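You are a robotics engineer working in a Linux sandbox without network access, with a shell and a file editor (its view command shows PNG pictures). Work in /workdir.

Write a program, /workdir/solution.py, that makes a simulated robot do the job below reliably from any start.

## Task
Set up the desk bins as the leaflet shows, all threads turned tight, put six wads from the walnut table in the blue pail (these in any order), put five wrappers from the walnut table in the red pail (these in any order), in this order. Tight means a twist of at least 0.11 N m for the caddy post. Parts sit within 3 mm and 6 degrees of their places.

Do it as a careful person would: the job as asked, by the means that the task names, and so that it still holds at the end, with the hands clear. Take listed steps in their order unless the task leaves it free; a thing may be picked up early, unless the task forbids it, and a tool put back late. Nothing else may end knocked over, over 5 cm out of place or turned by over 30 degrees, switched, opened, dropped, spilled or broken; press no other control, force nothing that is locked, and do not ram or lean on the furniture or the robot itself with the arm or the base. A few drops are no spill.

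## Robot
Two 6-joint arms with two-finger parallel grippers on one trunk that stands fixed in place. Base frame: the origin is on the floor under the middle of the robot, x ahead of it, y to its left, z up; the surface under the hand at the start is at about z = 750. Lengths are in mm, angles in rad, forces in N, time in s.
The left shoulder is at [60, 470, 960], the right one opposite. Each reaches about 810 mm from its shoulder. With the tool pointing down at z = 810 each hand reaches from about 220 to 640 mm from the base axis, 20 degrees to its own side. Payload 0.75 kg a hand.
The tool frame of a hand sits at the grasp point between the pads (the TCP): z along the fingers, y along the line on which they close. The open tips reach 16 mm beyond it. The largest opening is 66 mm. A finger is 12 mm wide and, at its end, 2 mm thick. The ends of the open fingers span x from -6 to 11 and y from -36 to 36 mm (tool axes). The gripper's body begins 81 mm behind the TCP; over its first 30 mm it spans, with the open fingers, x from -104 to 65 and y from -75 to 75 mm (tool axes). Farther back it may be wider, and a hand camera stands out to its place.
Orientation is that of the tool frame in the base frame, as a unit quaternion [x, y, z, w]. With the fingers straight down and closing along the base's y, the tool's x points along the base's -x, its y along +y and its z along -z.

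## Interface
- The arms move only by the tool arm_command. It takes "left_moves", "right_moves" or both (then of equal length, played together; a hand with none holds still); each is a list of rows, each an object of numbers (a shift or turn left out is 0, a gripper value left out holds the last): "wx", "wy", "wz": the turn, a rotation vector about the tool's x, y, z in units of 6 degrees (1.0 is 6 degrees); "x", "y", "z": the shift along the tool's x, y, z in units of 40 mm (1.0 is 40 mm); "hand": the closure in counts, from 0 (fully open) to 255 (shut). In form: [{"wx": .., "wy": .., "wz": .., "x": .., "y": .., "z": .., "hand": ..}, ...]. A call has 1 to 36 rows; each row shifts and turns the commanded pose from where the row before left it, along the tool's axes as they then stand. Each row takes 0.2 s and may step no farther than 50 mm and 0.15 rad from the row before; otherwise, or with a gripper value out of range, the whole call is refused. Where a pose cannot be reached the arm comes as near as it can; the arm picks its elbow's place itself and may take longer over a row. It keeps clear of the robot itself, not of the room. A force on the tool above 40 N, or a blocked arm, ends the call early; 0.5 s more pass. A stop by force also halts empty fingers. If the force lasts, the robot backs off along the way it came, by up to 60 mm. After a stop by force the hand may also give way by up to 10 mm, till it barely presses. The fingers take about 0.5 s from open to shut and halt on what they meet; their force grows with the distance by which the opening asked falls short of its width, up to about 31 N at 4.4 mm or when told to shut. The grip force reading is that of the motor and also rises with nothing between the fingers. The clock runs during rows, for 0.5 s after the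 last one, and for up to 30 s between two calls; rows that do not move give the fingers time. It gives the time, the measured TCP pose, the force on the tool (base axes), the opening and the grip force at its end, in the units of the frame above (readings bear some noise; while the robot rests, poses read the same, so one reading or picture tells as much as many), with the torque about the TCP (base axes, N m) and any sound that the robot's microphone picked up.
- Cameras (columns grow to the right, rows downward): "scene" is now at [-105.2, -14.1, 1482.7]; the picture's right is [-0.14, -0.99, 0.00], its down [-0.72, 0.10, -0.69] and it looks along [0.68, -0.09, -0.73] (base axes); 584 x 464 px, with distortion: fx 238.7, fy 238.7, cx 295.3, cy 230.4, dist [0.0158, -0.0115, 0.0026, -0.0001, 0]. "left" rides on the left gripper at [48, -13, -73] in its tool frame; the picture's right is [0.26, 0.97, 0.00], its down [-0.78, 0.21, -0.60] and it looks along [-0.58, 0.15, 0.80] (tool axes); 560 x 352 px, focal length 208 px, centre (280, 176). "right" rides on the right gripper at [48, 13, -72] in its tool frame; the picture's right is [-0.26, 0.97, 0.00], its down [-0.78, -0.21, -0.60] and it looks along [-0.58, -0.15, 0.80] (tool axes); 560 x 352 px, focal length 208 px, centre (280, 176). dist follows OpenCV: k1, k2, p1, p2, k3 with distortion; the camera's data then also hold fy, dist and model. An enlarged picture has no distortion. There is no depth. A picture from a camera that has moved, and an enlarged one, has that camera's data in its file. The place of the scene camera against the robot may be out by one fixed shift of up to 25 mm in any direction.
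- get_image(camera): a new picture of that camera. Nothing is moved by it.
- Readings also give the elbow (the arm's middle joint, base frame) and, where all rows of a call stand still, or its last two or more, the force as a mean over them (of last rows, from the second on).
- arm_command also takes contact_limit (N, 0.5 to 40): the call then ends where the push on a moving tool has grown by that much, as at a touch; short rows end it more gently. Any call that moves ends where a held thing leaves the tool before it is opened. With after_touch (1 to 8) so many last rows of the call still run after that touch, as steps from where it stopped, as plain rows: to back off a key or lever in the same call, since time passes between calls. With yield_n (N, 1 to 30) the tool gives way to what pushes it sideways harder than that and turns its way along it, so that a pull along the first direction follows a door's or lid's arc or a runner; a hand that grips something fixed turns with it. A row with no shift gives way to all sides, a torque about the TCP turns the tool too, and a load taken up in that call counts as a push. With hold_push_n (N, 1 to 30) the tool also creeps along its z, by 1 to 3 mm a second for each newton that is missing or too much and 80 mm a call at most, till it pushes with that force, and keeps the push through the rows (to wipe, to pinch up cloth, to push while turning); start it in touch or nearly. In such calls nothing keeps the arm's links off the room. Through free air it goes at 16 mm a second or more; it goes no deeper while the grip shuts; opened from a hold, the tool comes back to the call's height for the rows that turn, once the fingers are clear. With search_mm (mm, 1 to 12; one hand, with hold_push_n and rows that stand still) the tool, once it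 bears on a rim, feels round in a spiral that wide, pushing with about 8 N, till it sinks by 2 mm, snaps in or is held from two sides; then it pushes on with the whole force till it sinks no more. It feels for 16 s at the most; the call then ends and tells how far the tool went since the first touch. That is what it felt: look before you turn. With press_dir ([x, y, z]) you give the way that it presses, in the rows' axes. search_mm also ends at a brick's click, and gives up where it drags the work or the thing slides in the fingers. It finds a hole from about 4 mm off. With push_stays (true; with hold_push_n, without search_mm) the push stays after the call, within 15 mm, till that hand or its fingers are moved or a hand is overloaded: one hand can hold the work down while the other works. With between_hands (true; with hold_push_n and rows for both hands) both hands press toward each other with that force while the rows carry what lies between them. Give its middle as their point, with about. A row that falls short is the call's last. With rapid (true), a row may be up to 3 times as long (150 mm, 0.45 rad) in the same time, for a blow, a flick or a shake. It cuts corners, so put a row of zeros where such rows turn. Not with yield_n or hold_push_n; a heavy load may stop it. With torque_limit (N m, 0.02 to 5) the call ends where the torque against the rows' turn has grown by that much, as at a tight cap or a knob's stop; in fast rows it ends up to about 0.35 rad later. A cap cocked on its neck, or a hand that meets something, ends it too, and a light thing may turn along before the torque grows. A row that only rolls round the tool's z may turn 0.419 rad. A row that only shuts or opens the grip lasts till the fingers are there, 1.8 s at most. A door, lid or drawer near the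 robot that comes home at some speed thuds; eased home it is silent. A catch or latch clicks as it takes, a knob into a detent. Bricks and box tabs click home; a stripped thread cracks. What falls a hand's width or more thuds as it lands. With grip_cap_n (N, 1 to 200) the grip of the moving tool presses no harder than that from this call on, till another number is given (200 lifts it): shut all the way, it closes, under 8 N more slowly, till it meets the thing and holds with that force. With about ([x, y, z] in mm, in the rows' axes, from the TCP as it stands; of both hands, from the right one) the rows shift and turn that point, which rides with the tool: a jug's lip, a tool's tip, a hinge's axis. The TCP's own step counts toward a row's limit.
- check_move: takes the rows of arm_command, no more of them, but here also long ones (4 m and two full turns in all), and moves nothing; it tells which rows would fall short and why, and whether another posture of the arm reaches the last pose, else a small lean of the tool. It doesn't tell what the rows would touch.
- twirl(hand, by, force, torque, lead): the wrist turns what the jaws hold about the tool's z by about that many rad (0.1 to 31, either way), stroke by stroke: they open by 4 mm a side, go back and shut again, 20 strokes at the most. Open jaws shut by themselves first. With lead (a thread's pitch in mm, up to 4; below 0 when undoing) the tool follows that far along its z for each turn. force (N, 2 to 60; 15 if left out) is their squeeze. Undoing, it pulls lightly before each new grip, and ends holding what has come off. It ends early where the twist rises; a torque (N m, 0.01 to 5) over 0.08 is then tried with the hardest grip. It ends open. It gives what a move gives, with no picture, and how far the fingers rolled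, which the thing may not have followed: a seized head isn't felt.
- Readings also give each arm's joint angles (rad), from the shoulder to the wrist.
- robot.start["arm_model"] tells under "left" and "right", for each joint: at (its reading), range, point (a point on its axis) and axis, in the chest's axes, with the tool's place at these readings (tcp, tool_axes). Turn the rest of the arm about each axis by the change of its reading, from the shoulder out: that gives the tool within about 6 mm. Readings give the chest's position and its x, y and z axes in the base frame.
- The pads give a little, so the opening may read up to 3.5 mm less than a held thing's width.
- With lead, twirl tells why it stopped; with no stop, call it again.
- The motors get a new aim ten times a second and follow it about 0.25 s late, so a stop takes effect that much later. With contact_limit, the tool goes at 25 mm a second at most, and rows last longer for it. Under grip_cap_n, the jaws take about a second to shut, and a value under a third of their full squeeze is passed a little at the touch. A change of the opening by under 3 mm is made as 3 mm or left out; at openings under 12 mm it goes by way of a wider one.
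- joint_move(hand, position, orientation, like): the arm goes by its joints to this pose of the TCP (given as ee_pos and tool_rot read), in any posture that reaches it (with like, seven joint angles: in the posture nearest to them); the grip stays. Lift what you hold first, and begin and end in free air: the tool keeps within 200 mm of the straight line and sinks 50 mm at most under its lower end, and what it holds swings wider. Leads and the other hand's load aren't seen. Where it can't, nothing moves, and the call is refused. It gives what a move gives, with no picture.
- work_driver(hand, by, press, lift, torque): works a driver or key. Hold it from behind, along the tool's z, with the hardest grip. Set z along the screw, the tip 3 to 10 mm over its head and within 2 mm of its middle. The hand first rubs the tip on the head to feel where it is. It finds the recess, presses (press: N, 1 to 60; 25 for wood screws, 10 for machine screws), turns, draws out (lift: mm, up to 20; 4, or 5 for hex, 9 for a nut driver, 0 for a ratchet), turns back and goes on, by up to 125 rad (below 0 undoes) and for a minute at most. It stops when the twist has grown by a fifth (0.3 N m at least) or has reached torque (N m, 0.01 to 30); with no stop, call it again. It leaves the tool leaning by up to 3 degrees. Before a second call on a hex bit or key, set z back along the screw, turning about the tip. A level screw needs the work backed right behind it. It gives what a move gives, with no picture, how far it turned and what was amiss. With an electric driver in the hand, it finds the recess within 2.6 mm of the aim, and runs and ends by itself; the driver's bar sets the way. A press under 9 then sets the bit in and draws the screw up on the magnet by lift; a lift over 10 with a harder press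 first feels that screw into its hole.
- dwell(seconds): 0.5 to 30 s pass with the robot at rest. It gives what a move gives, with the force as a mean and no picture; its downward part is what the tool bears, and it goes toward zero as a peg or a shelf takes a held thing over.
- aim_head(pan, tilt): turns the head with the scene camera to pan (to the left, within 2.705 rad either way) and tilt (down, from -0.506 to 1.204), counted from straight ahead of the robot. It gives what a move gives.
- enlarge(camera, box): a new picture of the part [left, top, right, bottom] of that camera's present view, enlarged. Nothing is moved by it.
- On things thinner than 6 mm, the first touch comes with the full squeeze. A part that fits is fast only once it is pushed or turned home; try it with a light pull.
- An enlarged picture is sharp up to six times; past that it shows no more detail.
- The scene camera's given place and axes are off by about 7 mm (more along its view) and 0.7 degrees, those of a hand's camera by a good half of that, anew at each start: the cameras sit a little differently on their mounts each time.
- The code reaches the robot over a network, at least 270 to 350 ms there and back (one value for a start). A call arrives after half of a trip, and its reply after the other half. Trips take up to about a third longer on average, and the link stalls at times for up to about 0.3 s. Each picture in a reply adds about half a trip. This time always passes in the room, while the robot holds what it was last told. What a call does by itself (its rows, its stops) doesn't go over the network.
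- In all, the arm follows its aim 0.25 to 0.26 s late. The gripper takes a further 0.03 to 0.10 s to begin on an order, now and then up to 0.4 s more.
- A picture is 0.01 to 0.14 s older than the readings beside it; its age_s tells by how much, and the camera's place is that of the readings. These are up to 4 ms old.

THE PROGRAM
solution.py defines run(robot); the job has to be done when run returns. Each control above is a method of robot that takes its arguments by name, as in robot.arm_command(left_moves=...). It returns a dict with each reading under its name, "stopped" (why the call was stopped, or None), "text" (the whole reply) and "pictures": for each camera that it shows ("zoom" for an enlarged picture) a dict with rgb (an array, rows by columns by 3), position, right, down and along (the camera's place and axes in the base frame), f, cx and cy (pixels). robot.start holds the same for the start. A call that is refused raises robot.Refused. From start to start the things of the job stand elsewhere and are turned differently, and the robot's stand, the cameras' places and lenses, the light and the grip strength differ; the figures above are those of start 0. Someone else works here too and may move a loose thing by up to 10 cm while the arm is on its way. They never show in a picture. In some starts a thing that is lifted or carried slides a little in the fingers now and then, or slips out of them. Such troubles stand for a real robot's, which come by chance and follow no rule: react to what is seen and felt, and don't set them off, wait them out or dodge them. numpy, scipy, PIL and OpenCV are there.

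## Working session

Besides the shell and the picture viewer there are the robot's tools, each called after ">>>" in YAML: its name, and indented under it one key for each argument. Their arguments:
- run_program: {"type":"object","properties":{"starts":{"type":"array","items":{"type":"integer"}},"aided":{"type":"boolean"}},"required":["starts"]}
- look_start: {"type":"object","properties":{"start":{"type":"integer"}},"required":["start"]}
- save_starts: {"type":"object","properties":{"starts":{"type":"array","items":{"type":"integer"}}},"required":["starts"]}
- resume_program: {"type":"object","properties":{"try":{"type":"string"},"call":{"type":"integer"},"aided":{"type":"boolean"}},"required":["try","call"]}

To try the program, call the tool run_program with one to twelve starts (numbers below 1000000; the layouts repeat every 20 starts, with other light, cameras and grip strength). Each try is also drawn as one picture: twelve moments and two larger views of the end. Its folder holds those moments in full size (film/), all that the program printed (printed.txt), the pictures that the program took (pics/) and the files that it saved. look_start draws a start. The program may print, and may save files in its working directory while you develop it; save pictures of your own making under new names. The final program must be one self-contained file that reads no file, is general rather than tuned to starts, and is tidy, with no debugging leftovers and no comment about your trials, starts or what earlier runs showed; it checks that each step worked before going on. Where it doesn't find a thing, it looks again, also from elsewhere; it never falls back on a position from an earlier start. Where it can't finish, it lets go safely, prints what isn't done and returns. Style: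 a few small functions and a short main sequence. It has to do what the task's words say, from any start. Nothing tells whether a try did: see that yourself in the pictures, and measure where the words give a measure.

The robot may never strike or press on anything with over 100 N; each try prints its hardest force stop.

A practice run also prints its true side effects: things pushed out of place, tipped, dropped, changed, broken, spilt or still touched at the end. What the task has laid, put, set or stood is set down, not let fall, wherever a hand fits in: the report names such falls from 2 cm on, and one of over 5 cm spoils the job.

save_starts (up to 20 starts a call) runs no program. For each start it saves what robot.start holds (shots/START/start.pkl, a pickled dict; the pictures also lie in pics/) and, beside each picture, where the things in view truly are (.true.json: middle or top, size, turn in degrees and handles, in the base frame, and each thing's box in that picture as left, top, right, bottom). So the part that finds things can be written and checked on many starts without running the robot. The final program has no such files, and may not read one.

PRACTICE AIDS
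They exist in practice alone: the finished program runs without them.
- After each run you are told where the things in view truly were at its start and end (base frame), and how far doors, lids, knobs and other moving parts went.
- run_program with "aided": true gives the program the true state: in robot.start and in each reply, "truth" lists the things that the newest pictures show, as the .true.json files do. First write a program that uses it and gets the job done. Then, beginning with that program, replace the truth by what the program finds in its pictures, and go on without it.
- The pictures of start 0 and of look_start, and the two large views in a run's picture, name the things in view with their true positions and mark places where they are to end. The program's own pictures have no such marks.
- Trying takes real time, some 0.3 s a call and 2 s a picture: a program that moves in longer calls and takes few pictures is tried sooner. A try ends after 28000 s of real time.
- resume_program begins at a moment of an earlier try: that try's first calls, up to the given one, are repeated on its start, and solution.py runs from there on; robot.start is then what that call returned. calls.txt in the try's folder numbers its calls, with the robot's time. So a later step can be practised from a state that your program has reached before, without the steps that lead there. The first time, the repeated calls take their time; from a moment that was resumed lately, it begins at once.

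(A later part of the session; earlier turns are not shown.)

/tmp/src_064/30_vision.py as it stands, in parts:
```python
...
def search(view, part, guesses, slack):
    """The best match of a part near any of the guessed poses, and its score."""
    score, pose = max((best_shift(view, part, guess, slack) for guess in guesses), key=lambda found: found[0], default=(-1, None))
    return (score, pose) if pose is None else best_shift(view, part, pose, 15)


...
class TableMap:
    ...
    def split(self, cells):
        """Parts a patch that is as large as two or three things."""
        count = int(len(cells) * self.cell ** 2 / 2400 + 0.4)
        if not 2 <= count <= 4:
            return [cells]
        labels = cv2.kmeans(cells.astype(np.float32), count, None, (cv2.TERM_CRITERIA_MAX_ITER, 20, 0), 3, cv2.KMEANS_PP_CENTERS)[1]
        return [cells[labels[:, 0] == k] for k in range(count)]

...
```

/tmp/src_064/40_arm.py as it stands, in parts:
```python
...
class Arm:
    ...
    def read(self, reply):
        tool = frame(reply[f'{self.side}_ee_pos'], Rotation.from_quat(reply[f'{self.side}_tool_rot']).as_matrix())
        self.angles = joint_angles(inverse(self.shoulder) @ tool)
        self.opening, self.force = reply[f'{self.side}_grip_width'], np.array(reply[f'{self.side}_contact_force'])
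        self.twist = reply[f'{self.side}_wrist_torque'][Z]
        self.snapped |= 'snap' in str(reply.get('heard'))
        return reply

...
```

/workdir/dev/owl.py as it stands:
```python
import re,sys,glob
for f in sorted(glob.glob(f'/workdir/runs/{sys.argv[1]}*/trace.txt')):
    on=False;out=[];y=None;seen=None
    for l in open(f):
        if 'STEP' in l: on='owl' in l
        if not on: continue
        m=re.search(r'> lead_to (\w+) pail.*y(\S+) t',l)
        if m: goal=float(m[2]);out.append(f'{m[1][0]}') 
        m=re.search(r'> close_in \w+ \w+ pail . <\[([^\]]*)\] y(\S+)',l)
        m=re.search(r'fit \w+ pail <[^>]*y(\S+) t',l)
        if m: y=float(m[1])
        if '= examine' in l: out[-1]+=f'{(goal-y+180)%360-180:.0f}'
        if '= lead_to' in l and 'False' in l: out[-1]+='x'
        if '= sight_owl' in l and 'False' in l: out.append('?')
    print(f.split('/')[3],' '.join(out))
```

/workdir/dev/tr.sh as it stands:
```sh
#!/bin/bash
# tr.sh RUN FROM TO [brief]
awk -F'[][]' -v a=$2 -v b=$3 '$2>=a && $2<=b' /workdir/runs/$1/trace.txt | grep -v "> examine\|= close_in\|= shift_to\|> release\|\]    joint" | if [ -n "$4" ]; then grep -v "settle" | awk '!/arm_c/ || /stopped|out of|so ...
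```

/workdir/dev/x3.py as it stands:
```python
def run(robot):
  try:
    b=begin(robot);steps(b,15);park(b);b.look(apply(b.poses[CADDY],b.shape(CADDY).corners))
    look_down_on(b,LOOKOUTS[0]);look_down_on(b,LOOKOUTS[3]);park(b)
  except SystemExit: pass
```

```bash
cd /workdir && for d in runs/05[89]_* runs/064_*; do echo -n "$d: "; awk '/is_down post/{sub(/.*is_down post/,"");printf "%s | ",$0;f=4;next} f>0&&/arm_c/{match($0,/p=\[[^]]*\]/);s=substr($0,RSTART+2,RLENGTH-2);gsub(/ +/," ",s);printf "%s",s;f--} /> release|= screw_tight|checkpoint screw/{if(!g){g=0}} END{print ""}' $d/trace.txt | sed 's/  */ /g' | cut -c1-230; done; W=420 dev/pic.py 064_start56:294,295,296,297,345,354 3
```

```text
runs/058_start48:  True 11.9<17.5 [-0.6 -0.5 11.9 -0. 0.2 0.1] w 20.7 | [367.6 -7.8 866.1][367.6 -8. 866.1][367.1 -9.4 865.1][367.2 -9.2 865.1]
runs/058_start49:  True 10.2<17.5 [-5.9 0.2 9.1 2.4 -5.1 -0.2] w 20.9 | [382.4 -2.8 870.2][382.3 -2.9 868.1][380.4 -4.4 863.4][382.3 -4.5 866. ]
runs/058_start50: 
runs/058_start51:  True 13.9<17.5 [-1.1 -0.9 13.8 -0. 0.1 -0.1] w 20.7 | [372.1 -22.1 863.1][371.9 -22.2 862.3][371.8 -22.1 861.2][371.6 -23. 859. ]
runs/058_start52: 
runs/058_start53:  True 8.7<17.5 [-1. -1.3 8.6 0.2 0.2 0. ] w 20.7 | [352. 9. 865.8][352. 9.1 863.8][351.4 8.2 861. ][351.4 8.2 860.9] False 29.7<17.5 [-3.2 3.3 29.5 1. -0.5 0.2] w 20.7 | [362. 6.9 895.3][368.3 2.1 896.1][369.4 1.4 896.1][376.4 2.3
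runs/058_start54:  True 13.6<17.5 [ 1.1 -0.3 13.6 -0.2 0. -0.1] w 20.6 | [349.7 -8.3 862.6][349.8 -8.1 862.6][349.3 -7.6 861.4][349.3 -7.8 861.2]
runs/058_start55:  True 10.9<17.5 [-0.2 -0.8 10.8 -0.4 0. -0.1] w 20.8 | [362. 13.3 865.5][362.1 12.8 863.1][361.9 12.4 861.7][361.2 13.3 861.4]
runs/059_start56: 
runs/059_start57:  True 10.6<17.5 [-0.7 -1.3 10.6 -0.2 0. -0.1] w 20.8 | [356.9 -0.2 865.9][357. -0.2 865.2][357.1 -0.2 865.2][356.3 0.2 863.9]
runs/059_start58:  True 13.3<17.5 [-0.5 0.1 13.3 0.1 -0. 0.1] w 20.8 | [338. -10.2 869.2][338. -10.5 867.9][338.1 -10.5 867.8][338.1 -10.5 866.2]
runs/059_start59:  True 9.9<17.5 [-0.6 -1.2 9.8 -0.4 0.2 0.1] w 20.6 | [355.2 -14.1 866.2][355.1 -14.3 861.6][355.2 -14.2 861.6][355.1 -14.6 860.3]
runs/059_start60:  True 11.7<17.5 [ 0.3 -1.4 11.6 -0.2 0.1 -0.1] w 20.7 | [367.2 -27.2 862.8][367.2 -27.3 862.8][367.3 -27.2 862.8][367.7 -27.9 861. ]
runs/059_start61:  True 11.9<17.5 [-1.1 -1.1 11.8 -0.4 0.3 0.1] w 20.6 | [353.1 4.4 863.1][353.6 4.7 861.4][353.6 4.4 861.4][353.5 4.6 860.1]
runs/059_start62:  True 15.1<17.5 [-0. 0. 15.1 -0.1 -0. -0. ] w 20.6 | [346.1 9.7 865. ][346.1 8.7 861.6][346.1 8.7 861.6][346.1 8.8 860.2]
runs/059_start63:  True 10.8<17.5 [-0.5 -1.7 10.7 -0.3 0.1 -0. ] w 20.7 | [358.5 9. 863.3][358.5 9.1 863.3][358.6 9. 863.2][357.6 9.6 862. ]
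runs/064_start54:  True 12.8<17.5 [-0.1 0.1 12.8 0.1 -0.1 -0.2] w 20.6 | [365.8 -6.5 864.3][365.3 -6.8 862.4][365.4 -6.7 862.4][365.1 -6.6 860.8]
runs/064_start56:  True 11.6<17.5 [ 1.6 -0.9 11.5 -0. 0.1 -0. ] w 20.7 | [354.8 0.9 873. ][354.6 0.8 873. ][354.5 0.6 873. ][360.1 -2.2 872.9]
runs/064_start57:  True 10.3<17.5 [-1.2 -0.8 10.2 -0.3 0.2 -0.1] w 20.8 | [364.2 10.9 862.7][364.2 10.9 862.7][364.1 10.8 862.7][363.9 10.9 861.4]
runs/064_start58:  True 14.4<17.5 [ 0.3 0.5 14.4 0. -0. -0. ] w 20.8 | [365.4 -1.7 866.8][365.4 -1.6 866.8][365.4 -1.8 866.8][365.1 -1.4 865.6]
runs/064_start59:  True 15.0<17.5 [ 1. 1.6 14.9 0.4 -0.3 0.2] w 20.6 | [371.3 -18.1 864.1][371. -18.6 862.3][370.6 -19. 861. ][370.7 -18.7 859.9]
runs/064_start60:  True 13.6<17.5 [ 0.4 -0.1 13.5 0. -0. 0.1] w 20.7 | [362.7 -4.5 866.2][362.3 -4.8 864. ][362.3 -4.8 864. ][362.3 -4.8 862.4]
runs/064_start61: 
runs/064_start63:  True 13.1<17.5 [-0.5 -1.3 13. -0.2 0. 0.2] w 20.7 | [360.1 1.6 864.9][360.4 1.3 863.8][360.5 1.2 863.7][359.4 1.9 862.3]
```

View /tmp/m.png

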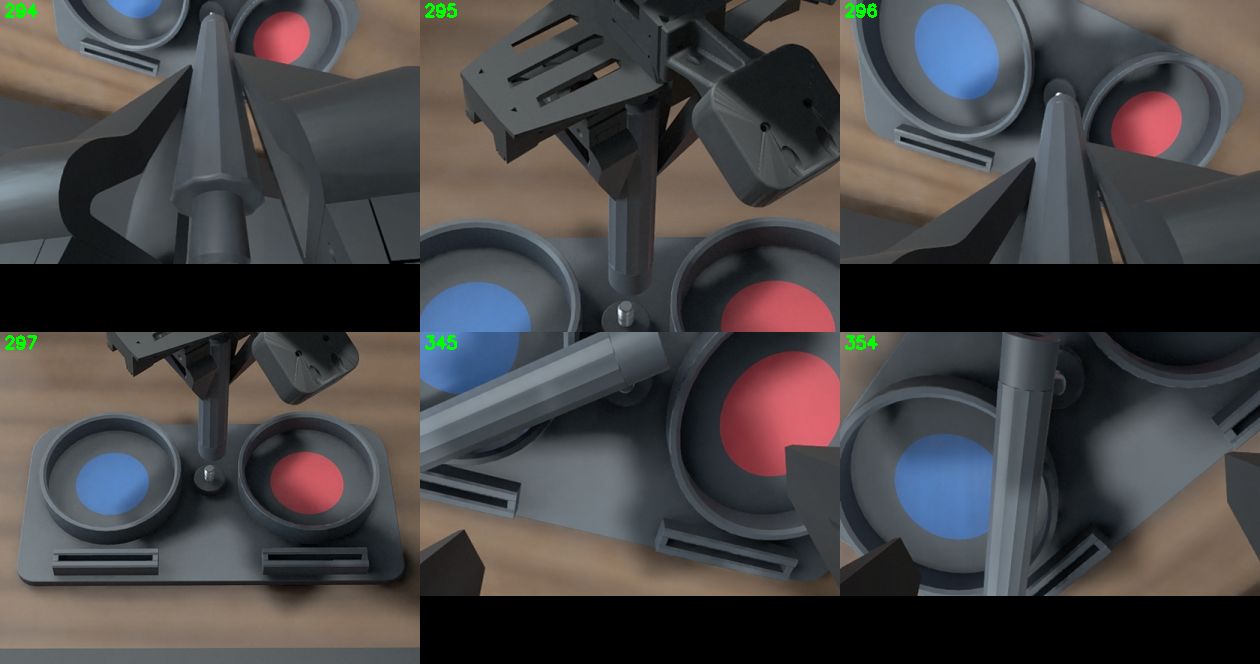

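```bash
cd /workdir && cat > dev/post.py <<'E'
import glob,re,sys,numpy as np
for d in sorted(sum((glob.glob(f'runs/{a}*_start*') for a in sys.argv[1:]),[])):
    try: L=open(d+'/trace.txt').read().split('\n')
    except: continue
    P=lambda l:np.array(re.search(r'p=\[([^]]*)\]',l)[1].split(),float)
    for i,l in enumerate(L):
        if 'is_down post True' in l:
            h=float(re.search(r'True ([-\d.]+)',l)[1]);p0=P([x for x in L[:i] if 'arm_c' in x][-1]);out=[]
            for x in L[i:]:
                if 'checkpoint' in x or '= tighten' in x and float(x.split('->')[1].split()[0])>.16: break
                if 'arm_c' in x: out.append((x,P(x)-p0))
            rolls=[(h+p[2],np.hypot(*p[:2]),'s' if 'stopped' in x else '') for x,p in out if 'torque_limit' in x]
            print(d[5:],re.search(r'\[[^]]*\] w',l)[0][:12],f'h={h:.1f} push={h+out[1][1][2]:.1f} dxy={np.hypot(*out[1][1][:2]):.1f} rolls',' '.join(f'{a:.1f}/{b:.0f}{c}' for a,b,c in rolls[:7]),f'end={h+out[-1][1][2]:.1f}')
E
python3 dev/post.py 05 06
```

```text
057_start45 [ 0.3 -1.2 1 h=13.3 push=6.1 dxy=0.4 rolls 4.8/1 2.6/2 1.7/2 1.9/1 1.8/3s end=1.4
057_start46 [ 0.6  0.8 1 h=13.2 push=7.4 dxy=0.6 rolls 4.0/2 4.9/2 4.3/2 4.3/3 3.9/3s end=3.0
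057_start47 [-1.5 -1.2 1 h=13.1 push=6.0 dxy=0.8 rolls 4.8/1 5.1/2 5.2/1 4.5/1 3.9/3s end=3.6
058_start48 [-0.6 -0.5 1 h=11.9 push=5.5 dxy=0.4 rolls 4.5/2 3.2/3 2.3/3 2.2/2 3.0/2s end=2.3
058_start49 [-5.9  0.2   h=10.2 push=6.1 dxy=14.0 rolls 1.4/12 end=52.9
058_start51 [-1.1 -0.9 1 h=13.9 push=6.2 dxy=0.7 rolls 5.1/1 2.2/1 2.1/1 1.5/1 2.5/3s end=1.6
058_start53 [-1.  -1.3   h=8.7 push=5.4 dxy=0.4 rolls 2.6/1 0.7/1 -0.5/2 -1.8/1 -2.9/3s end=-4.7
058_start54 [ 1.1 -0.3 1 h=13.6 push=7.0 dxy=0.3 rolls 5.8/1 2.7/1 -0.6/3 -1.1/3 -1.3/3s end=-2.0
058_start55 [-0.2 -0.8 1 h=10.9 push=7.1 dxy=0.8 rolls 5.7/0 -3.6/5 -4.3/4 -4.2/2 -7.3/6s end=-8.4
059_start57 [-0.7 -1.3 1 h=10.6 push=5.4 dxy=0.9 rolls 4.1/1 -2.3/4 -1.0/3 -4.3/4 -3.7/1s end=-3.9
059_start58 [-0.5  0.1 1 h=13.3 push=6.1 dxy=1.1 rolls 4.4/1 3.2/1 1.4/2 1.2/3 -3.2/1s end=-3.6
059_start59 [-0.6 -1.2   h=9.9 push=2.8 dxy=0.2 rolls 1.5/0 -0.3/0 -2.2/1 -2.7/0 -5.7/1s end=-6.5
059_start60 [ 0.3 -1.4 1 h=11.7 push=4.7 dxy=0.5 rolls 2.9/0 5.2/5 0.8/6 -3.3/4 -1.2/6s -1.9/3s end=-2.2
059_start61 [-1.1 -1.1 1 h=11.9 push=6.2 dxy=0.6 rolls 4.9/0 4.4/0 0.9/3 2.9/1 -0.7/1s end=-1.4
059_start62 [-0.   0.  1 h=15.1 push=5.3 dxy=1.3 rolls 3.9/1 1.9/4 3.8/4 -1.9/9 -1.2/9s end=-2.8
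059_start63 [-0.5 -1.7 1 h=10.8 push=5.7 dxy=0.9 rolls 4.4/1 2.3/2 6.0/7 3.4/9 1.2/5s end=1.0
064_start54 [-0.1  0.1 1 h=12.8 push=5.6 dxy=0.2 rolls 4.0/0 6.4/5 1.0/2 -0.3/4 -3.1/3s end=-4.2
064_start56 [ 1.6 -0.9 1 h=11.6 push=10.5 dxy=2.4 rolls 10.4/8s 3.4/11 end=42.6
064_start57 [-1.2 -0.8 1 h=10.3 push=5.8 dxy=0.3 rolls 4.5/0 -2.3/3 -6.1/5 -8.6/7 -8.5/5s end=-9.4
064_start58 [ 0.3  0.5 1 h=14.4 push=6.1 dxy=1.0 rolls 4.9/1 4.7/1 9.9/4s 8.8/2 6.3/6s 5.0/5s 8.7/4s end=8.2
064_start59 [ 1.   1.6 1 h=15.0 push=6.8 dxy=0.4 rolls 4.4/0 4.2/1 4.3/2 2.9/4 0.7/1s end=0.2
064_start60 [ 0.4 -0.1 1 h=13.6 push=5.7 dxy=0.3 rolls 4.1/0 0.9/0 -0.5/1 0.8/4s -1.0/4 1.7/9s 0.8/7s end=0.5
064_start63 [-0.5 -1.3 1 h=13.1 push=6.0 dxy=0.7 rolls 4.5/1 0.7/2 -0.7/3 0.5/1 -5.8/2s end=-6.2
```

```bash
cd /workdir && W=200 dev/tr.sh 064_start56 190 206; W=200 dev/tr.sh 064_start56 221 234; for s in 54 58; do echo == $s; W=160 dev/tr.sh 064_start$s 50 420 b | grep "lead_to caddy.*True\|close_in.*caddy\|fit caddy.*t0.0>\|STEP\|##" | head -70; done
```

```text
[190] arm_c r n=1 p=[ 278.8 -519.8 1079.1] F=[ 1.2 -0.2 2.9] w=65.9 T=-0.03 t=357.8
[191] arm_c r n=23 p=[441.9 -16.1 843.8] F=[-3.7 -5. 0.2] w=65.9 T=-0.05 t=363.2
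[192] fit caddy <[457.5 -15. 750. ] y-91.0 t0.0> d [-0.6 0.5 0. -0. -0. 0.1] share 0.94
[192] = examine right caddy -> True 0.0s
[193] arm_c r n=4 p=[457.3 -14.9 805.1] F=[-3.8 -6.5 1.5] w=65.9 T=-0.09 t=365.3
[194] arm_c r n=11 p=[458.1 -13.2 806.4] F=[-0.9 -1.3 1.2] w=65.9 T=-0.01 t=368.3
[194] settle [-0.3 -1.8 0.2 -0.1 0.3 -0.3] -> [ 0.5 -0.1 1.4 0.3 0. -0.2] 1
[194] trim [0.15, -0.09] obs [0.11, -0.11]
[195] arm_c r n=5 {'contact_limit': 10} p=[466.6 -14.3 777.1] F=[-4.6 -6.1 1.4] w=65.9 T=-0.06 t=370.6
[196] arm_c r n=1 {'grip_cap_n': 200} p=[467.5 -13.9 777.3] F=[ -6.9 -10.6 1.4] w=58.5 T=0.26 t=372.3
[197] arm_c r n=11 p=[367.4 -5.6 777.5] F=[7.8 7.1 0.4] w=58.5 T=-0.23 t=375.3
[197] weigh [0.15, -0.09] -> [-1.07, -0.36]
[198] arm_c r n=1 p=[367.2 -5.7 777.5] F=[ 2.4 5.6 -6. ] w=58.5 T=-0.08 t=376.6
[199] arm_c r n=1 p=[367.4 -4.7 779.5] F=[ 2.8 5.3 -2.7] w=65.9 T=-0.07 t=377.8
[200] arm_c r n=4 p=[350.4 -0.4 829.6] F=[ 3.1 6.2 -1.5] w=65.9 T=0.05 t=379.6
[200] = lead_to caddy . <[346. 0. 750.] y-90.0 t0.0> -> True 0.1s
[201] arm_c r n=23 p=[ 281.1 -519.7 1085.9] F=[ 3.1 -1.1 1.4] w=65.9 T=0.0 t=385.0
[206] fit caddy <[358.5 -8.7 750. ] y-91.7 t0.0> d [12.5 -8.7 0. 0. 0. -1.7] share 0.96
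[206] > clear_lane
[206] > drag_once
[206] > lead_to caddy . <[346. 0. 750.] y-90.0 t0.0>
[206] > close_in right caddy . <[ 0. 14. 28.] y90.0 t10.0>
[221] fit caddy <[271.4 29.6 750. ] y-90.9 t0.0> d [-0.8 1.7 0. -0. 0. -0.3] share 0.69
[221] = examine right caddy -> True 0.1s
[222] arm_c r n=4 p=[279.8 31.8 807.3] F=[0.5 0.3 0.7] w=65.9 T=0.04 t=415.3
[222] settle [-0.6 -0.4 0.5 -0.1 -0. 0.3] -> [-0.6 -0.4 0.5 -0.1 -0. 0.3] 0
[222] trim [0.0, 0.0] obs [0.74, 0.13]
[223] arm_c r n=4 {'contact_limit': 10} p=[280.5 31.2 778.6] F=[ 0.1 -0.1 1.6] w=65.9 T=0.02 t=417.4
[224] arm_c r n=1 {'grip_cap_n': 200} p=[280.2 31.4 776.9] F=[-0.2 -1.1 3.7] w=57.0 T=0.02 t=419.1
[225] arm_c r n=8 p=[347.4 3.8 776.4] F=[-6.8 -6.6 -0.7] w=57.0 T=-0.01 t=421.6
[225] weigh [0.0, 0.0] -> [1.35, -0.51]
[226] arm_c r n=1 p=[347.7 4. 776.4] F=[-3.3 -7.1 8.3] w=56.8 T=-0.03 t=422.6
[227] arm_c r n=1 p=[348.1 3.1 776. ] F=[-4.1 -8.5 8.3] w=65.2 T=0.04 t=423.9
[228] arm_c r n=4 p=[347.1 1.3 806.3] F=[ 0.1 -0.1 -3.8] w=65.9 T=-0.04 t=425.5
[228] = lead_to caddy . <[346. 0. 750.] y-90.0 t0.0> -> True 0.2s
[229] arm_c r n=18 p=[ 288.7 -520.3 1077. ] F=[ 2.7 -1. 1.2] w=65.9 T=-0.01 t=430.0
[234] fit caddy <[338.9 -0.7 750. ] y-89.2 t0.0> d [-7.1 -0.7 0. 0. 0. 0.8] share 0.96
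[234] > clear_lane
[234] > drag_once
[234] > lead_to caddy . <[346. 0. 750.] y-90.0 t0.0>
[234] > close_in left caddy . <[ 0. 14. 28.] y90.0 t10.0>
== 54
[62] fit caddy <[582.1 40.3 750. ] y-92.1 t0.0> d [-0.1 -0. -0. -0. 0. -0. ] share 0.95
[64] STEP bring the caddy within reach
[68] fit caddy <[572. 33.1 750. ] y-92.1 t0.0> d [-0. 0. -0. -0. 0. -0.] share 0.95
[153] > close_in left caddy . <[-27.9 -2.2 29.2] y75.0 t20.0>
[156] fit caddy <[572. 32.8 750. ] y-92.1 t0.0> d [-0. -0.3 -0. 0. 0. 0. ] share 0.98
[167] = lead_to caddy . <[442. 33.1 750. ] y-92.1 t0.0> -> True 0.4s
[173] fit caddy <[450.5 39.3 750. ] y-95.6 t0.0> d [ 8.5 6.2 0. 0. 0. -3.5] share 0.88
[190] > close_in left caddy . <[ 0. 14. 28.] y90.0 t10.0>
[192] fit caddy <[450. 39.2 750. ] y-95.6 t0.0> d [-0.5 -0. 0. 0. -0. -0. ] share 0.94
[201] = lead_to caddy . <[346. -5. 750.] y-90.0 t0.0> -> True 0.2s
[207] fit caddy <[362.2 3.6 750. ] y-88.6 t0.0> d [16.2 8.6 0. 0. 0. 1.4] share 0.95
[209] > close_in left caddy . <[ 0. 14. 28.] y90.0 t10.0>
[211] fit caddy <[361.8 3.6 750. ] y-88.7 t0.0> d [-0.4 0. 0. -0. 0. -0.2] share 0.77
[218] = lead_to caddy . <[346. -5. 750.] y-90.0 t0.0> -> True 0.2s
[224] fit caddy <[361.1 2.1 750. ] y-88.4 t0.0> d [15.1 7.1 0. 0. 0. 1.6] share 0.96
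[226] > close_in left caddy . <[ 0. 14. 28.] y90.0 t10.0>
[228] fit caddy <[360.2 2.1 750. ] y-88.4 t0.0> d [-0.9 -0. 0. -0. 0. -0. ] share 0.65
[235] = lead_to caddy . <[346. -5. 750.] y-90.0 t0.0> -> True 0.2s
[241] fit caddy <[361.5 -0.5 750. ] y-88.7 t0.0> d [15.5 4.5 0. 0. 0. 1.3] share 0.95
[243] > close_in left caddy . <[ 0. 14. 28.] y90.0 t10.0>
[245] fit caddy <[360.9 -0.7 750. ] y-88.7 t0.0> d [-0.6 -0.2 0. -0. 0. -0. ] share 0.66
[252] = lead_to caddy . <[346. -5. 750.] y-90.0 t0.0> -> True 0.2s
[258] fit caddy <[358.7 -0.5 750. ] y-88.7 t0.0> d [12.7 4.5 0. 0. 0. 1.3] share 0.93
[260] > close_in left caddy . <[ 0. 14. 28.] y90.0 t10.0>
[262] fit caddy <[358.1 -0.8 750. ] y-88.7 t0.0> d [-0.6 -0.2 0. -0. 0. -0. ] share 0.77
[269] = lead_to caddy . <[346. -5. 750.] y-90.0 t0.0> -> True 0.2s
[275] fit caddy <[358.2 -1.7 750. ] y-88.7 t0.0> d [12.2 3.3 0. 0. 0. 1.3] share 0.93
[277] > close_in left caddy . <[ 0. 14. 28.] y90.0 t10.0>
[279] fit caddy <[357.3 -1.8 750. ] y-88.8 t0.0> d [-0.9 -0.1 0. -0. 0. -0.1] share 0.61
[286] = lead_to caddy . <[346. -5. 750.] y-90.0 t0.0> -> True 0.2s
[292] fit caddy <[355.7 -1.3 750. ] y-88.9 t0.0> d [9.7 3.7 0. 0. 0. 1.1] share 0.94
[294] > close_in left caddy . <[ 0. 14. 28.] y90.0 t10.0>
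[296] fit caddy <[355.1 -1.3 750. ] y-88.9 t0.0> d [-0.6 -0. 0. -0. -0. -0. ] share 0.70
[303] = lead_to caddy . <[346. -5. 750.] y-90.0 t0.0> -> True 0.2s
[303] ## trouble fetch_caddy 1 : the caddy does not come to its place
[309] fit caddy <[355.4 -2. 750. ] y-88.9 t0.0> d [9.4 3. 0. 0. 0. 1.1] share 0.95
[315] fit caddy <[355.6 -1.8 750. ] y-88.9 t0.0> d [ 0.2 0.1 0. 0. 0. -0. ] share 0.93
[317] > close_in left caddy . <[ 0. 14. 28.] y90.0 t10.0>
[319] fit caddy <[354.6 -1.9 750. ] y-88.9 t0.0> d [-1. -0. 0. -0. -0. -0.] share 0.65
[326] = lead_to caddy . <[346. -5. 750.] y-90.0 t0.0> -> True 0.2s
[332] fit caddy <[355.2 -3.3 750. ] y-88.9 t0.0> d [9.2 1.7 0. 0. 0. 1.1] share 0.95
[334] > close_in right caddy . <[ 0. 14. 28.] y90.0 t10.0>
[336] fit caddy <[354.7 -1.7 750. ] y-88.9 t0.0> d [-0.5 1.6 0. -0. -0. 0.1] share 0.82
[343] = lead_to caddy . <[346. -5. 750.] y-90.0 t0.0> -> True 0.2s
[349] fit caddy <[349.9 -7.7 750. ] y-90.1 t0.0> d [ 3.9 -2.7 0. 0. 0. -0.1] share 0.93
[351] STEP calibrate the arms finely
[367] fit caddy <[349.9 -7.6 750. ] y-90.1 t0.0> d [-0. 0.1 0. 0. 0. -0. ] share 0.96
[385] fit caddy <[349.9 -7.6 750. ] y-90.1 t0.0> d [ 0. -0. 0. 0. 0. 0.] share 0.96
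[387] STEP screw the post tight
[400] fit caddy <[348.3 -5.9 750. ] y-90.2 t0.0> d [-0. 0. -0. -0. 0. -0.] share 0.87
== 58
[60] fit caddy <[575.7 -63. 750. ] y-92.1 t0.0> d [-0. -0. 0. -0. 0. 0.] share 0.95
[61] STEP bring the caddy within reach
[65] fit caddy <[558.1 -64.5 750. ] y-92.1 t0.0> d [ 0. 0. 0. -0. 0. -0.] share 0.95
[160] > close_in right caddy . <[26.8 2. 30.8] y-75.0 t20.0>
[164] fit caddy <[558.9 -64.9 750. ] y-92.1 t0.0> d [ 0.7 -0.3 0. -0. -0. -0. ] share 1.00
[174] = lead_to caddy . <[428.1 -64.5 750. ] y-92.1 t0.0> -> True 0.4s
[180] fit caddy <[433.7 -70.8 750. ] y-89.6 t0.0> d [ 5.6 -6.2 0. -0. -0. 2.5] share 0.84
[181] > close_in right caddy . <[ 0. 14. 28.] y90.0 t10.0>
[184] fit caddy <[432.8 -70.2 750. ] y-89.5 t0.0> d [-0.9 0.6 0. -0. 0. 0.1] share 0.82
[191] = lead_to caddy . <[346. 0. 750.] y-90.0 t0.0> -> True 0.2s
[197] fit caddy <[358.4 -8.2 750. ] y-90.6 t0.0> d [12.4 -8.2 0. 0. -0. -0.6] share 0.83
[198] > close_in right caddy . <[ 0. 14. 28.] y90.0 t10.0>
[200] fit caddy <[357.4 -7.3 750. ] y-90.6 t0.0> d [-1. 1. 0. -0. -0. 0.] share 0.58
[200] fit caddy <[357.3 -7.3 751.7] y-90.5 t0.0> d [-1. 0.9 1.7 0. 0. 0.1] share 0.94
[200] fit caddy <[357.3 -7.3 751.7] y-90.5 t0.0> d [ 0.6 -0.9 1.7 0. 0. 0.1] share 0.94
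[207] = lead_to caddy . <[346. 0. 750.] y-90.0 t0.0> -> True 0.3s
[213] fit caddy <[355.1 -6.1 750. ] y-90.8 t0.0> d [ 9.1 -6.1 0. 0. -0. -0.8] share 0.83
[214] > close_in right caddy . <[ 0. 14. 28.] y90.0 t10.0>
[216] fit caddy <[353.8 -5. 750. ] y-90.8 t0.0> d [-1.3 1.1 0. -0. -0. -0. ] share 0.59
[216] fit caddy <[353.9 -5.1 751.7] y-90.7 t0.0> d [-1.3 1. 1.7 0. 0. 0.1] share 0.94
[216] fit caddy <[353.9 -5.1 751.7] y-90.7 t0.0> d [ 0.4 -0.9 1.7 0. 0. 0.1] share 0.94
[223] = lead_to caddy . <[346. 0. 750.] y-90.0 t0.0> -> True 0.3s
[229] fit caddy <[355.1 -5.4 750. ] y-90.8 t0.0> d [ 9.1 -5.4 0. 0. -0. -0.8] share 0.84
[230] > close_in right caddy . <[ 0. 14. 28.] y90.0 t10.0>
[232] fit caddy <[353.9 -4.5 750. ] y-90.8 t0.0> d [-1.1 0.8 0. -0. -0. 0.1] share 0.58
[232] fit caddy <[354. -4.5 751.7] y-90.7 t0.0> d [-1.1 0.9 1.7 0. 0. 0.1] share 0.95
[232] fit caddy <[354. -4.5 751.7] y-90.7 t0.0> d [ 0.7 -0.4 1.7 0. 0. 0.1] share 0.94
[239] = lead_to caddy . <[346. 0. 750.] y-90.0 t0.0> -> True 0.3s
[245] fit caddy <[354.2 -5.2 750. ] y-91.2 t0.0> d [ 8.2 -5.2 0. 0. -0. -1.2] share 0.84
[246] > close_in right caddy . <[ 0. 14. 28.] y90.0 t10.0>
[248] fit caddy <[352.9 -4.3 750. ] y-91.2 t0.0> d [-1.3 0.9 0. -0. -0. 0. ] share 0.57
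[248] fit caddy <[352.9 -4.4 751.6] y-91.1 t0.0> d [-1.2 0.8 1.6 0. 0. 0.1] share 0.95
[248] fit caddy <[352.9 -4.4 751.6] y-91.1 t0.0> d [ 0.6 -0.4 1.6 0. 0. 0.1] share 0.95
[255] = lead_to caddy . <[346. 0. 750.] y-90.0 t0.0> -> True 0.3s
[261] fit caddy <[354.6 -4.1 750. ] y-91.1 t0.0> d [ 8.6 -4.1 0. 0. -0. -1.1] share 0.84
[262] > close_in right caddy . <[ 0. 14. 28.] y90.0 t10.0>
[264] fit caddy <[353.3 -3.1 750. ] y-91.1 t0.0> d [-1.3 1.1 0. -0. -0. 0. ] share 0.59
[264] fit caddy <[353.3 -3.1 751.5] y-91.0 t0.0> d [-1.3 1. 1.5 0. 0. 0.1] share 0.93
[264] fit caddy <[353.3 -3.1 751.5] y-91.0 t0.0> d [ 0.3 -0.9 1.5 0. 0. 0.1] share 0.93
[271] = lead_to caddy . <[346. 0. 750.] y-90.0 t0.0> -> True 0.3s
[277] fit caddy <[354.6 -4.1 750. ] y-91.1 t0.0> d [ 8.6 -4.1 0. 0. -0. -1.1] share 0.84
[278] > close_in right caddy . <[ 0. 14. 28.] y90.0 t10.0>
[280] fit caddy <[353.4 -3.4 750. ] y-91.1 t0.0> d [-1.1 0.8 0. -0. -0. 0. ] share 0.60
[280] fit caddy <[353.5 -3.5 751.5] y-91.0 t0.0> d [-1.1 0.7 1.5 0. 0. 0.1] share 0.94
[280] fit caddy <[353.5 -3.5 751.5] y-91.0 t0.0> d [ 0.7 -0.6 1.5 0. 0. 0.1] share 0.94
[287] = lead_to caddy . <[346. 0. 750.] y-90.0 t0.0> -> True 0.3s
[287] ## trouble fetch_caddy 1 : the caddy does not come to its place
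[293] fit caddy <[354.5 -3.2 750. ] y-90.7 t0.0> d [ 8.5 -3.2 0. 0. -0. -0.7] share 0.83
[298] fit caddy <[354.4 -3.2 750. ] y-90.7 t0.0> d [-0. 0. 0. 0. -0. -0.] share 0.84
[299] > close_in left caddy . <[ 0. 14. 28.] y90.0 t10.0>
[301] fit caddy <[353.3 -2.6 750. ] y-90.7 t0.0> d [-1.1 0.6 0. 0. -0. -0.1] share 0.79
[309] = lead_to caddy . <[346. 0. 750.] y-90.0 t0.0> -> True 0.2s
[315] fit caddy <[349.8 2.1 750. ] y-89.4 t0.0> d [ 3.8 2.1 0. 0. -0. 0.6] share 0.85
[316] STEP calibrate the arms finely
[324] fit caddy <[347.9 2.8 749.8] y-89.5 t0.0> d [-1.9 0.7 -0.2 0. -0. -0.1] share 0.86
[332] fit caddy <[349.8 2.2 750. ] y-89.4 t0.0> d [-0. 0. 0. 0. -0. 0.] share 0.84
[351] fit caddy <[349.8 2.2 750. ] y-89.4 t0.0> d [-0. 0. 0. 0. -0. 0.] share 0.83
[352] STEP screw the post tight
[365] fit caddy <[349.3 2.8 750. ] y-89.3 t0.0> d [-0.1 0.3 0. 0. -0. 0.1] share 0.83
```

```bash
cd /workdir && python3 dev/owl.py 064 | cut -c1-250; W=200 dev/tr.sh 064_start61 60 240 b | grep -v "trim\|weigh" | head -70
```

```text
064_start54 ? b90 ? b90 ? b90 b-26 ? r90 ? r90 ? r90 r-18 r3 r3 r3 r-3
064_start56 
064_start57 r-4 r-4
064_start58 ? b90 ? b90 ? b90 b-47 b3
064_start59 ? b90 b-21
064_start60 ? b90 ? b90 ? b90 ? b90 ? b90 ? b90 b37 r36
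064_start61 
064_start63 b-3 b-3 r3 r-6
[62] fit caddy <[ 636.6 -101.6 750. ] y-87.3 t0.0> d [ 0. 0. 0. -0. -0. -0.] share 0.92
[63] fit red sign <[ 473.3 -583.3 758. ] y-84.0 t0.0> d [-0.3 0.2 -0. 0. 0. 0.2] share 1.00
[64] fit blue sign <[ 507.9 -579.8 758. ] y-84.1 t0.0> d [-0.4 0.1 -0. 0. 0. -0.1] share 1.00
[64] checkpoint calibrate the arms 64
[64] STEP bring the caddy within reach
[68] fit caddy <[634.4 -93.4 750. ] y-87.3 t0.0> d [ 0. -0.1 0. -0. -0. -0. ] share 0.92
[69] fit red sign <[ 471. -575. 758.] y-84.0 t0.0> d [-0.2 0.1 -0. 0. 0. 0. ] share 1.00
[70] fit blue sign <[ 505.7 -571.5 758. ] y-84.1 t0.0> d [-0.4 0.1 -0. 0. 0. 0.1] share 1.00
[70] > clear_lane
[70] > shift_to wrapper a(87, 2) .
[70] > shift_to wad a(116, 2) .
[70] > close_in left wad . <[ 0. 0. 19.6] y-15.0 t10.0>
[72] = examine left wad -> True 0.0s
[80] > set_down left <[331. 332. 750.] y-80.4 t0.0>
[85] > shift_to wrapper a(87, 2) .
[85] > shift_to wrapper a(87, 2) .
[85] > shift_to wrapper a(87, 2) .
[85] > shift_to wrapper a(87, 2) .
[85] > close_in right wrapper . <[ 0. 0. 18.5] y0.0 t0.0>
[89] = examine right wrapper -> True 0.0s
[97] > set_down right <[ 331. -340. 750.] y-156.6 t0.0>
[102] > shift_to wrapper a(49, 2) .
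[102] > shift_to wrapper a(49, 2) .
[102] > shift_to wrapper a(49, 2) .
[102] > shift_to wad a(94, 2) .
[102] > close_in left wad . <[ 0. 0. 20.4] y-15.0 t30.0>
[106] = examine left wad -> True 0.0s
[116] > set_down left <[289. 269. 750.] y74.4 t0.0>
[121] > shift_to wrapper a(49, 2) .
[121] > shift_to wrapper a(49, 2) .
[121] > shift_to wrapper a(49, 2) .
[121] > shift_to wad a(83, 2) .
[121] > shift_to wrapper a(169, 2) .
[121] > close_in left wrapper . <[ 0. 0. 18.5] y180.0 t0.0>
[123] = examine left wrapper -> True 0.0s
[125] arm_c l n=5 {'contact_limit': 10} p=[314.6 109. 767.1] F=[-1.3 1.6 1.9] w=65.5 T=0.05 t=217.7 stopped in row 5 (left hand): the force on the tool changed by as much as was asked
[132] > set_down left <[520. 248. 750.] y66.9 t0.0>
[137] > shift_to wrapper a(49, 2) .
[137] > shift_to wrapper a(49, 2) .
[137] > shift_to wad a(70, 2) .
[137] > shift_to wrapper a(149, 2) .
[137] > close_in left wrapper . <[ 0. 0. 18.5] y0.0 t0.0>
[139] = examine left wrapper -> True 0.0s
[141] arm_c l n=4 {'contact_limit': 10} p=[435.5 90.8 767.1] F=[-1.7 0.8 2. ] w=65.7 T=0.06 t=250.9 stopped in row 4 (left hand): the force on the tool changed by as much as was asked
[149] > set_down left <[604. 290. 750.] y-85.4 t0.0>
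[150] arm_c l n=29 p=[464.2 124.3 845.2] F=[ 0.9 -0.2 -1.3] w=15.5 T=-0.01 t=265.7 stopped in row 8 (left hand): the held thing left the tool
[152] ! set_down the wrapper has slipped out of the fingers
[152] ! shift_to the wrapper has slipped out of the fingers
[152] ! clear_lane the wrapper has slipped out of the fingers
[152] ## trouble fetch_caddy 1 : the wrapper has slipped out of the fingers
[152] checkpoint trouble 152
[152] > recover
[158] fit caddy <[634.4 -93.3 750. ] y-87.3 t0.0> d [-0. 0. 0. -0. -0. 0.] share 0.93
[159] fit red sign <[ 471. -575. 758.] y-84.0 t0.0> d [-0.2 0.1 -0. 0. 0. -0. ] share 1.00
[160] fit blue sign <[ 505.7 -571.5 758. ] y-84.1 t0.0> d [-0.3 0.1 -0. 0. 0. -0. ] share 1.00
[164] fit caddy <[634.4 -93.3 750. ] y-87.3 t0.0> d [ 0. 0. 0. -0. -0. 0.] share 0.91
[165] fit red sign <[ 471. -575. 758.] y-84.0 t0.0> d [-0.2 0.1 -0. 0. 0. 0.1] share 1.00
[166] fit blue sign <[ 505.7 -571.5 758. ] y-84.1 t0.0> d [-0.4 0.2 -0. 0. 0. -0. ] share 1.00
[166] > clear_lane
[166] > shift_to wrapper a(51, 2) .
[166] > shift_to wrapper a(51, 2) .
[166] > shift_to wrapper a(51, 2) .
[166] > shift_to wad a(69, 2) .
[166] > shift_to wrapper a(153, 2) .
[166] > close_in left wrapper . <[ 5. 0. 18.5] y-30.0 t0.0>
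[169] = examine left wrapper -> False 0.0s
[169] > shift_to wrapper a(51, 2) .
[169] > shift_to wrapper a(51, 2) .
[169] > shift_to wrapper a(51, 2) .
[169] > shift_to wad a(69, 2) .
```

```bash
cd /workdir && W=200 dev/tr.sh 064_start61 166 260 b | grep -v "trim\|weigh\|fit .* sign\|> shift_to" | head -60; ls runs/064_start61/film | head -20
```

```text
[166] > clear_lane
[166] > close_in left wrapper . <[ 5. 0. 18.5] y-30.0 t0.0>
[169] = examine left wrapper -> False 0.0s
[169] > close_in left wrapper . <[ 5. 0. 18.5] y-20.0 t0.0>
[171] = examine left wrapper -> True 0.0s
[179] > set_down left <[352. 227. 750.] y-110.2 t0.0>
[184] > close_in right wad . <[ 0. 0. 18.5] y180.0 t0.0>
[188] = examine right wad -> True 0.0s
[196] > set_down right <[ 415. -256. 750.] y148.1 t0.0>
[201] > rake left wrapper a(6, 4, 4)
[205] = examine left wrapper -> False 0.0s
[205] > close_in left wrapper . <[ 0. 0. 18.5] y10.0 t0.0>
[207] = examine left wrapper -> True 0.0s
[217] ! close_in the fingers missed the wrapper
[217] ! shift_to the fingers missed the wrapper
[217] ! clear_lane the fingers missed the wrapper
[217] ## trouble fetch_caddy 1 : the fingers missed the wrapper
[217] checkpoint trouble 217
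[217] > recover
[223] fit caddy <[634.4 -93.4 750. ] y-87.3 t0.0> d [ 0. -0.1 0. -0. -0. -0. ] share 0.92
[229] fit caddy <[634.4 -93.3 750. ] y-87.3 t0.0> d [-0. 0. 0. -0. -0. -0.] share 0.93
[231] > clear_lane
[231] ! clear_lane the wrapper is in the caddy's way
[231] ## trouble fetch_caddy 1 : the wrapper is in the caddy's way
[231] checkpoint trouble 231
[231] > recover
[235] fit caddy <[634.4 -93.3 750. ] y-87.3 t0.0> d [ 0. 0. 0. -0. -0. 0.] share 0.92
[241] fit caddy <[634.4 -93.3 750. ] y-87.3 t0.0> d [-0. -0. 0. -0. -0. 0.] share 0.93
[243] > clear_lane
[243] ! clear_lane the wrapper is in the caddy's way
[243] ## trouble fetch_caddy 1 : the wrapper is in the caddy's way
[243] checkpoint trouble 243
[243] > recover
[247] fit caddy <[634.4 -93.3 750. ] y-87.3 t0.0> d [ 0. 0. 0. -0. -0. -0.] share 0.93
[253] fit caddy <[634.4 -93.3 750. ] y-87.3 t0.0> d [-0. 0. 0. -0. -0. -0.] share 0.92
[255] > clear_lane
[255] ! clear_lane the wrapper is in the caddy's way
[255] ## trouble fetch_caddy 1 : the wrapper is in the caddy's way
[255] checkpoint trouble 255
[255] > recover
[259] fit caddy <[634.4 -93.3 750. ] y-87.3 t0.0> d [-0. 0. 0. -0. -0. 0.] share 0.93
00_0s.png
01_22s.png
02_54s.png
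03_80s.png
04_110s.png
05_139s.png
06_177s.png
07_225s.png
08_280s.png
09_329s.png
10_410s.png
11_485s.png
```

View /workdir/runs/064_start61/film.png

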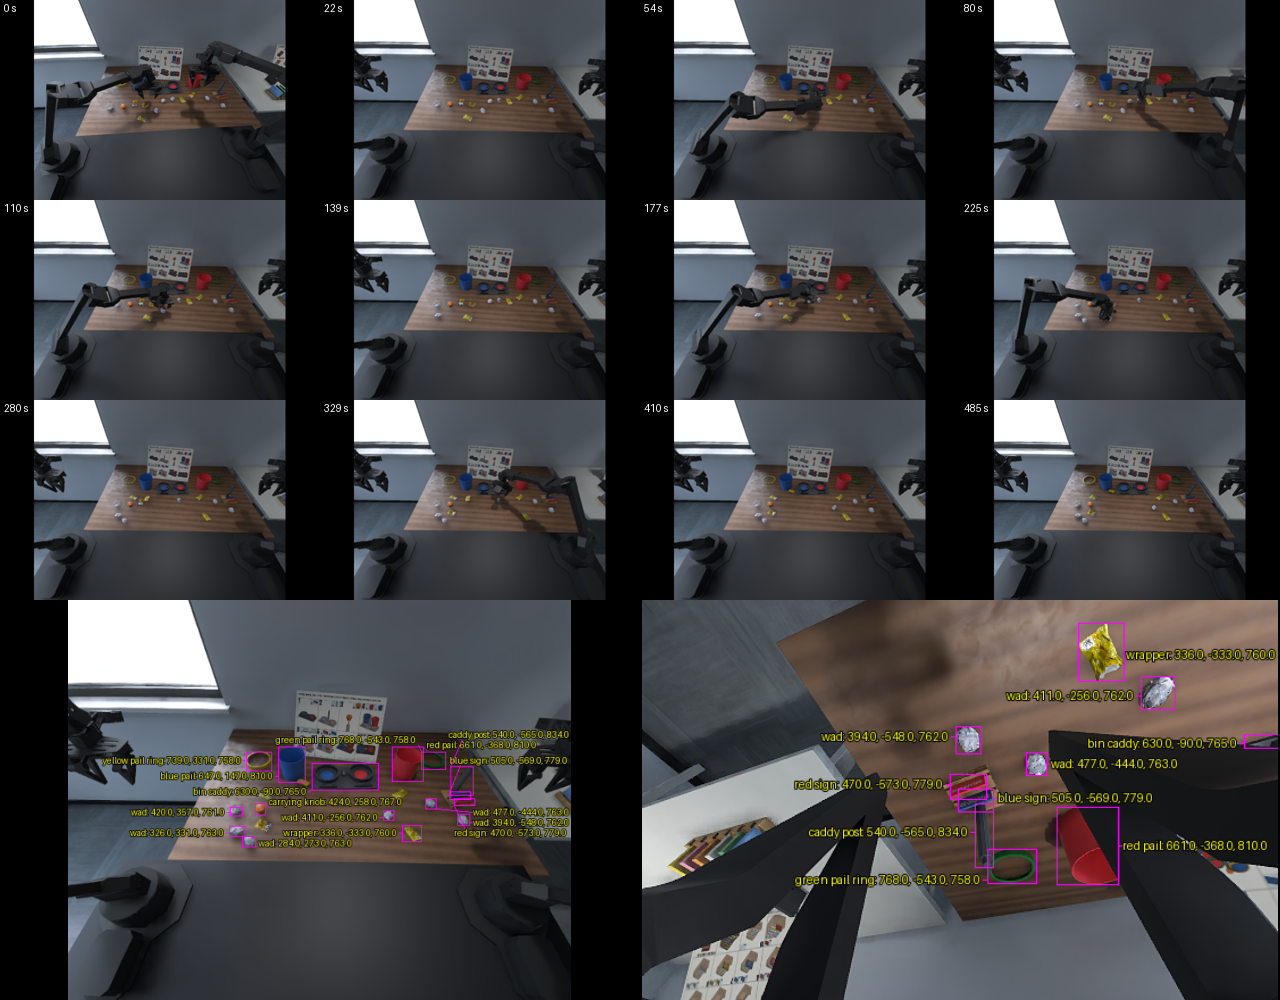

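```bash
cd /workdir && cat dev/off.py; sed -n 1,30p dev/t15.py
```

```text
exec(open('/workdir/dev/mksight.py').read().split("if __name__")[0])
np.set_printoptions(precision=2)
def state(run,n): return Up(open(f'runs/{run}/state{n}.pkl','rb')).load()
def refit_inputs(run,n,P=None):
    V,guess,a,k=pickle.load(open(f'runs/{run}/fit{n:04d}.pkl','rb'));P=P or pics(run);views=[]
    for pose,f,c,h in V:
        j=max((q for q in P if q<=n and abs(P[q]['f']-f)<1e-6 and abs(P[q]['cx']-.5-c[0])<1e-6));v=View(P[j],pose);v.hidden=cv2.imdecode(h,0);views.append(v)
    return views,guess,a,k
def bench_at(run,n):
    d=state(run,n);b=Bench.__new__(Bench);arms=[]
    for x in d.pop('arms'):
        a=Arm.__new__(Arm);vars(a).update(x);arms.append(a)
    vars(b).update(d);b.left,b.right=b.arms=tuple(arms);return b
def hand_view(arm,pic,opening=66):
    arm.opening=opening;arm.angles=joint_angles(inverse(arm.shoulder)@camera_pose(pic)@inverse(arm.given_mount))
    return arm.hide(View(pic,arm.pose@nudged(arm.mount,arm.error[11:])))
def overview_at(run,n,b,P=None):
    P=P or pics(run);return View(stitch([P[n],P[n+1],P[n+2]]),b.wide['pose'])
exec(open('/workdir/dev/off.py').read())
exec(open('/workdir/dev/x3.py').read())
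b=bench_at('046_start3',607);print(plan(b))
```

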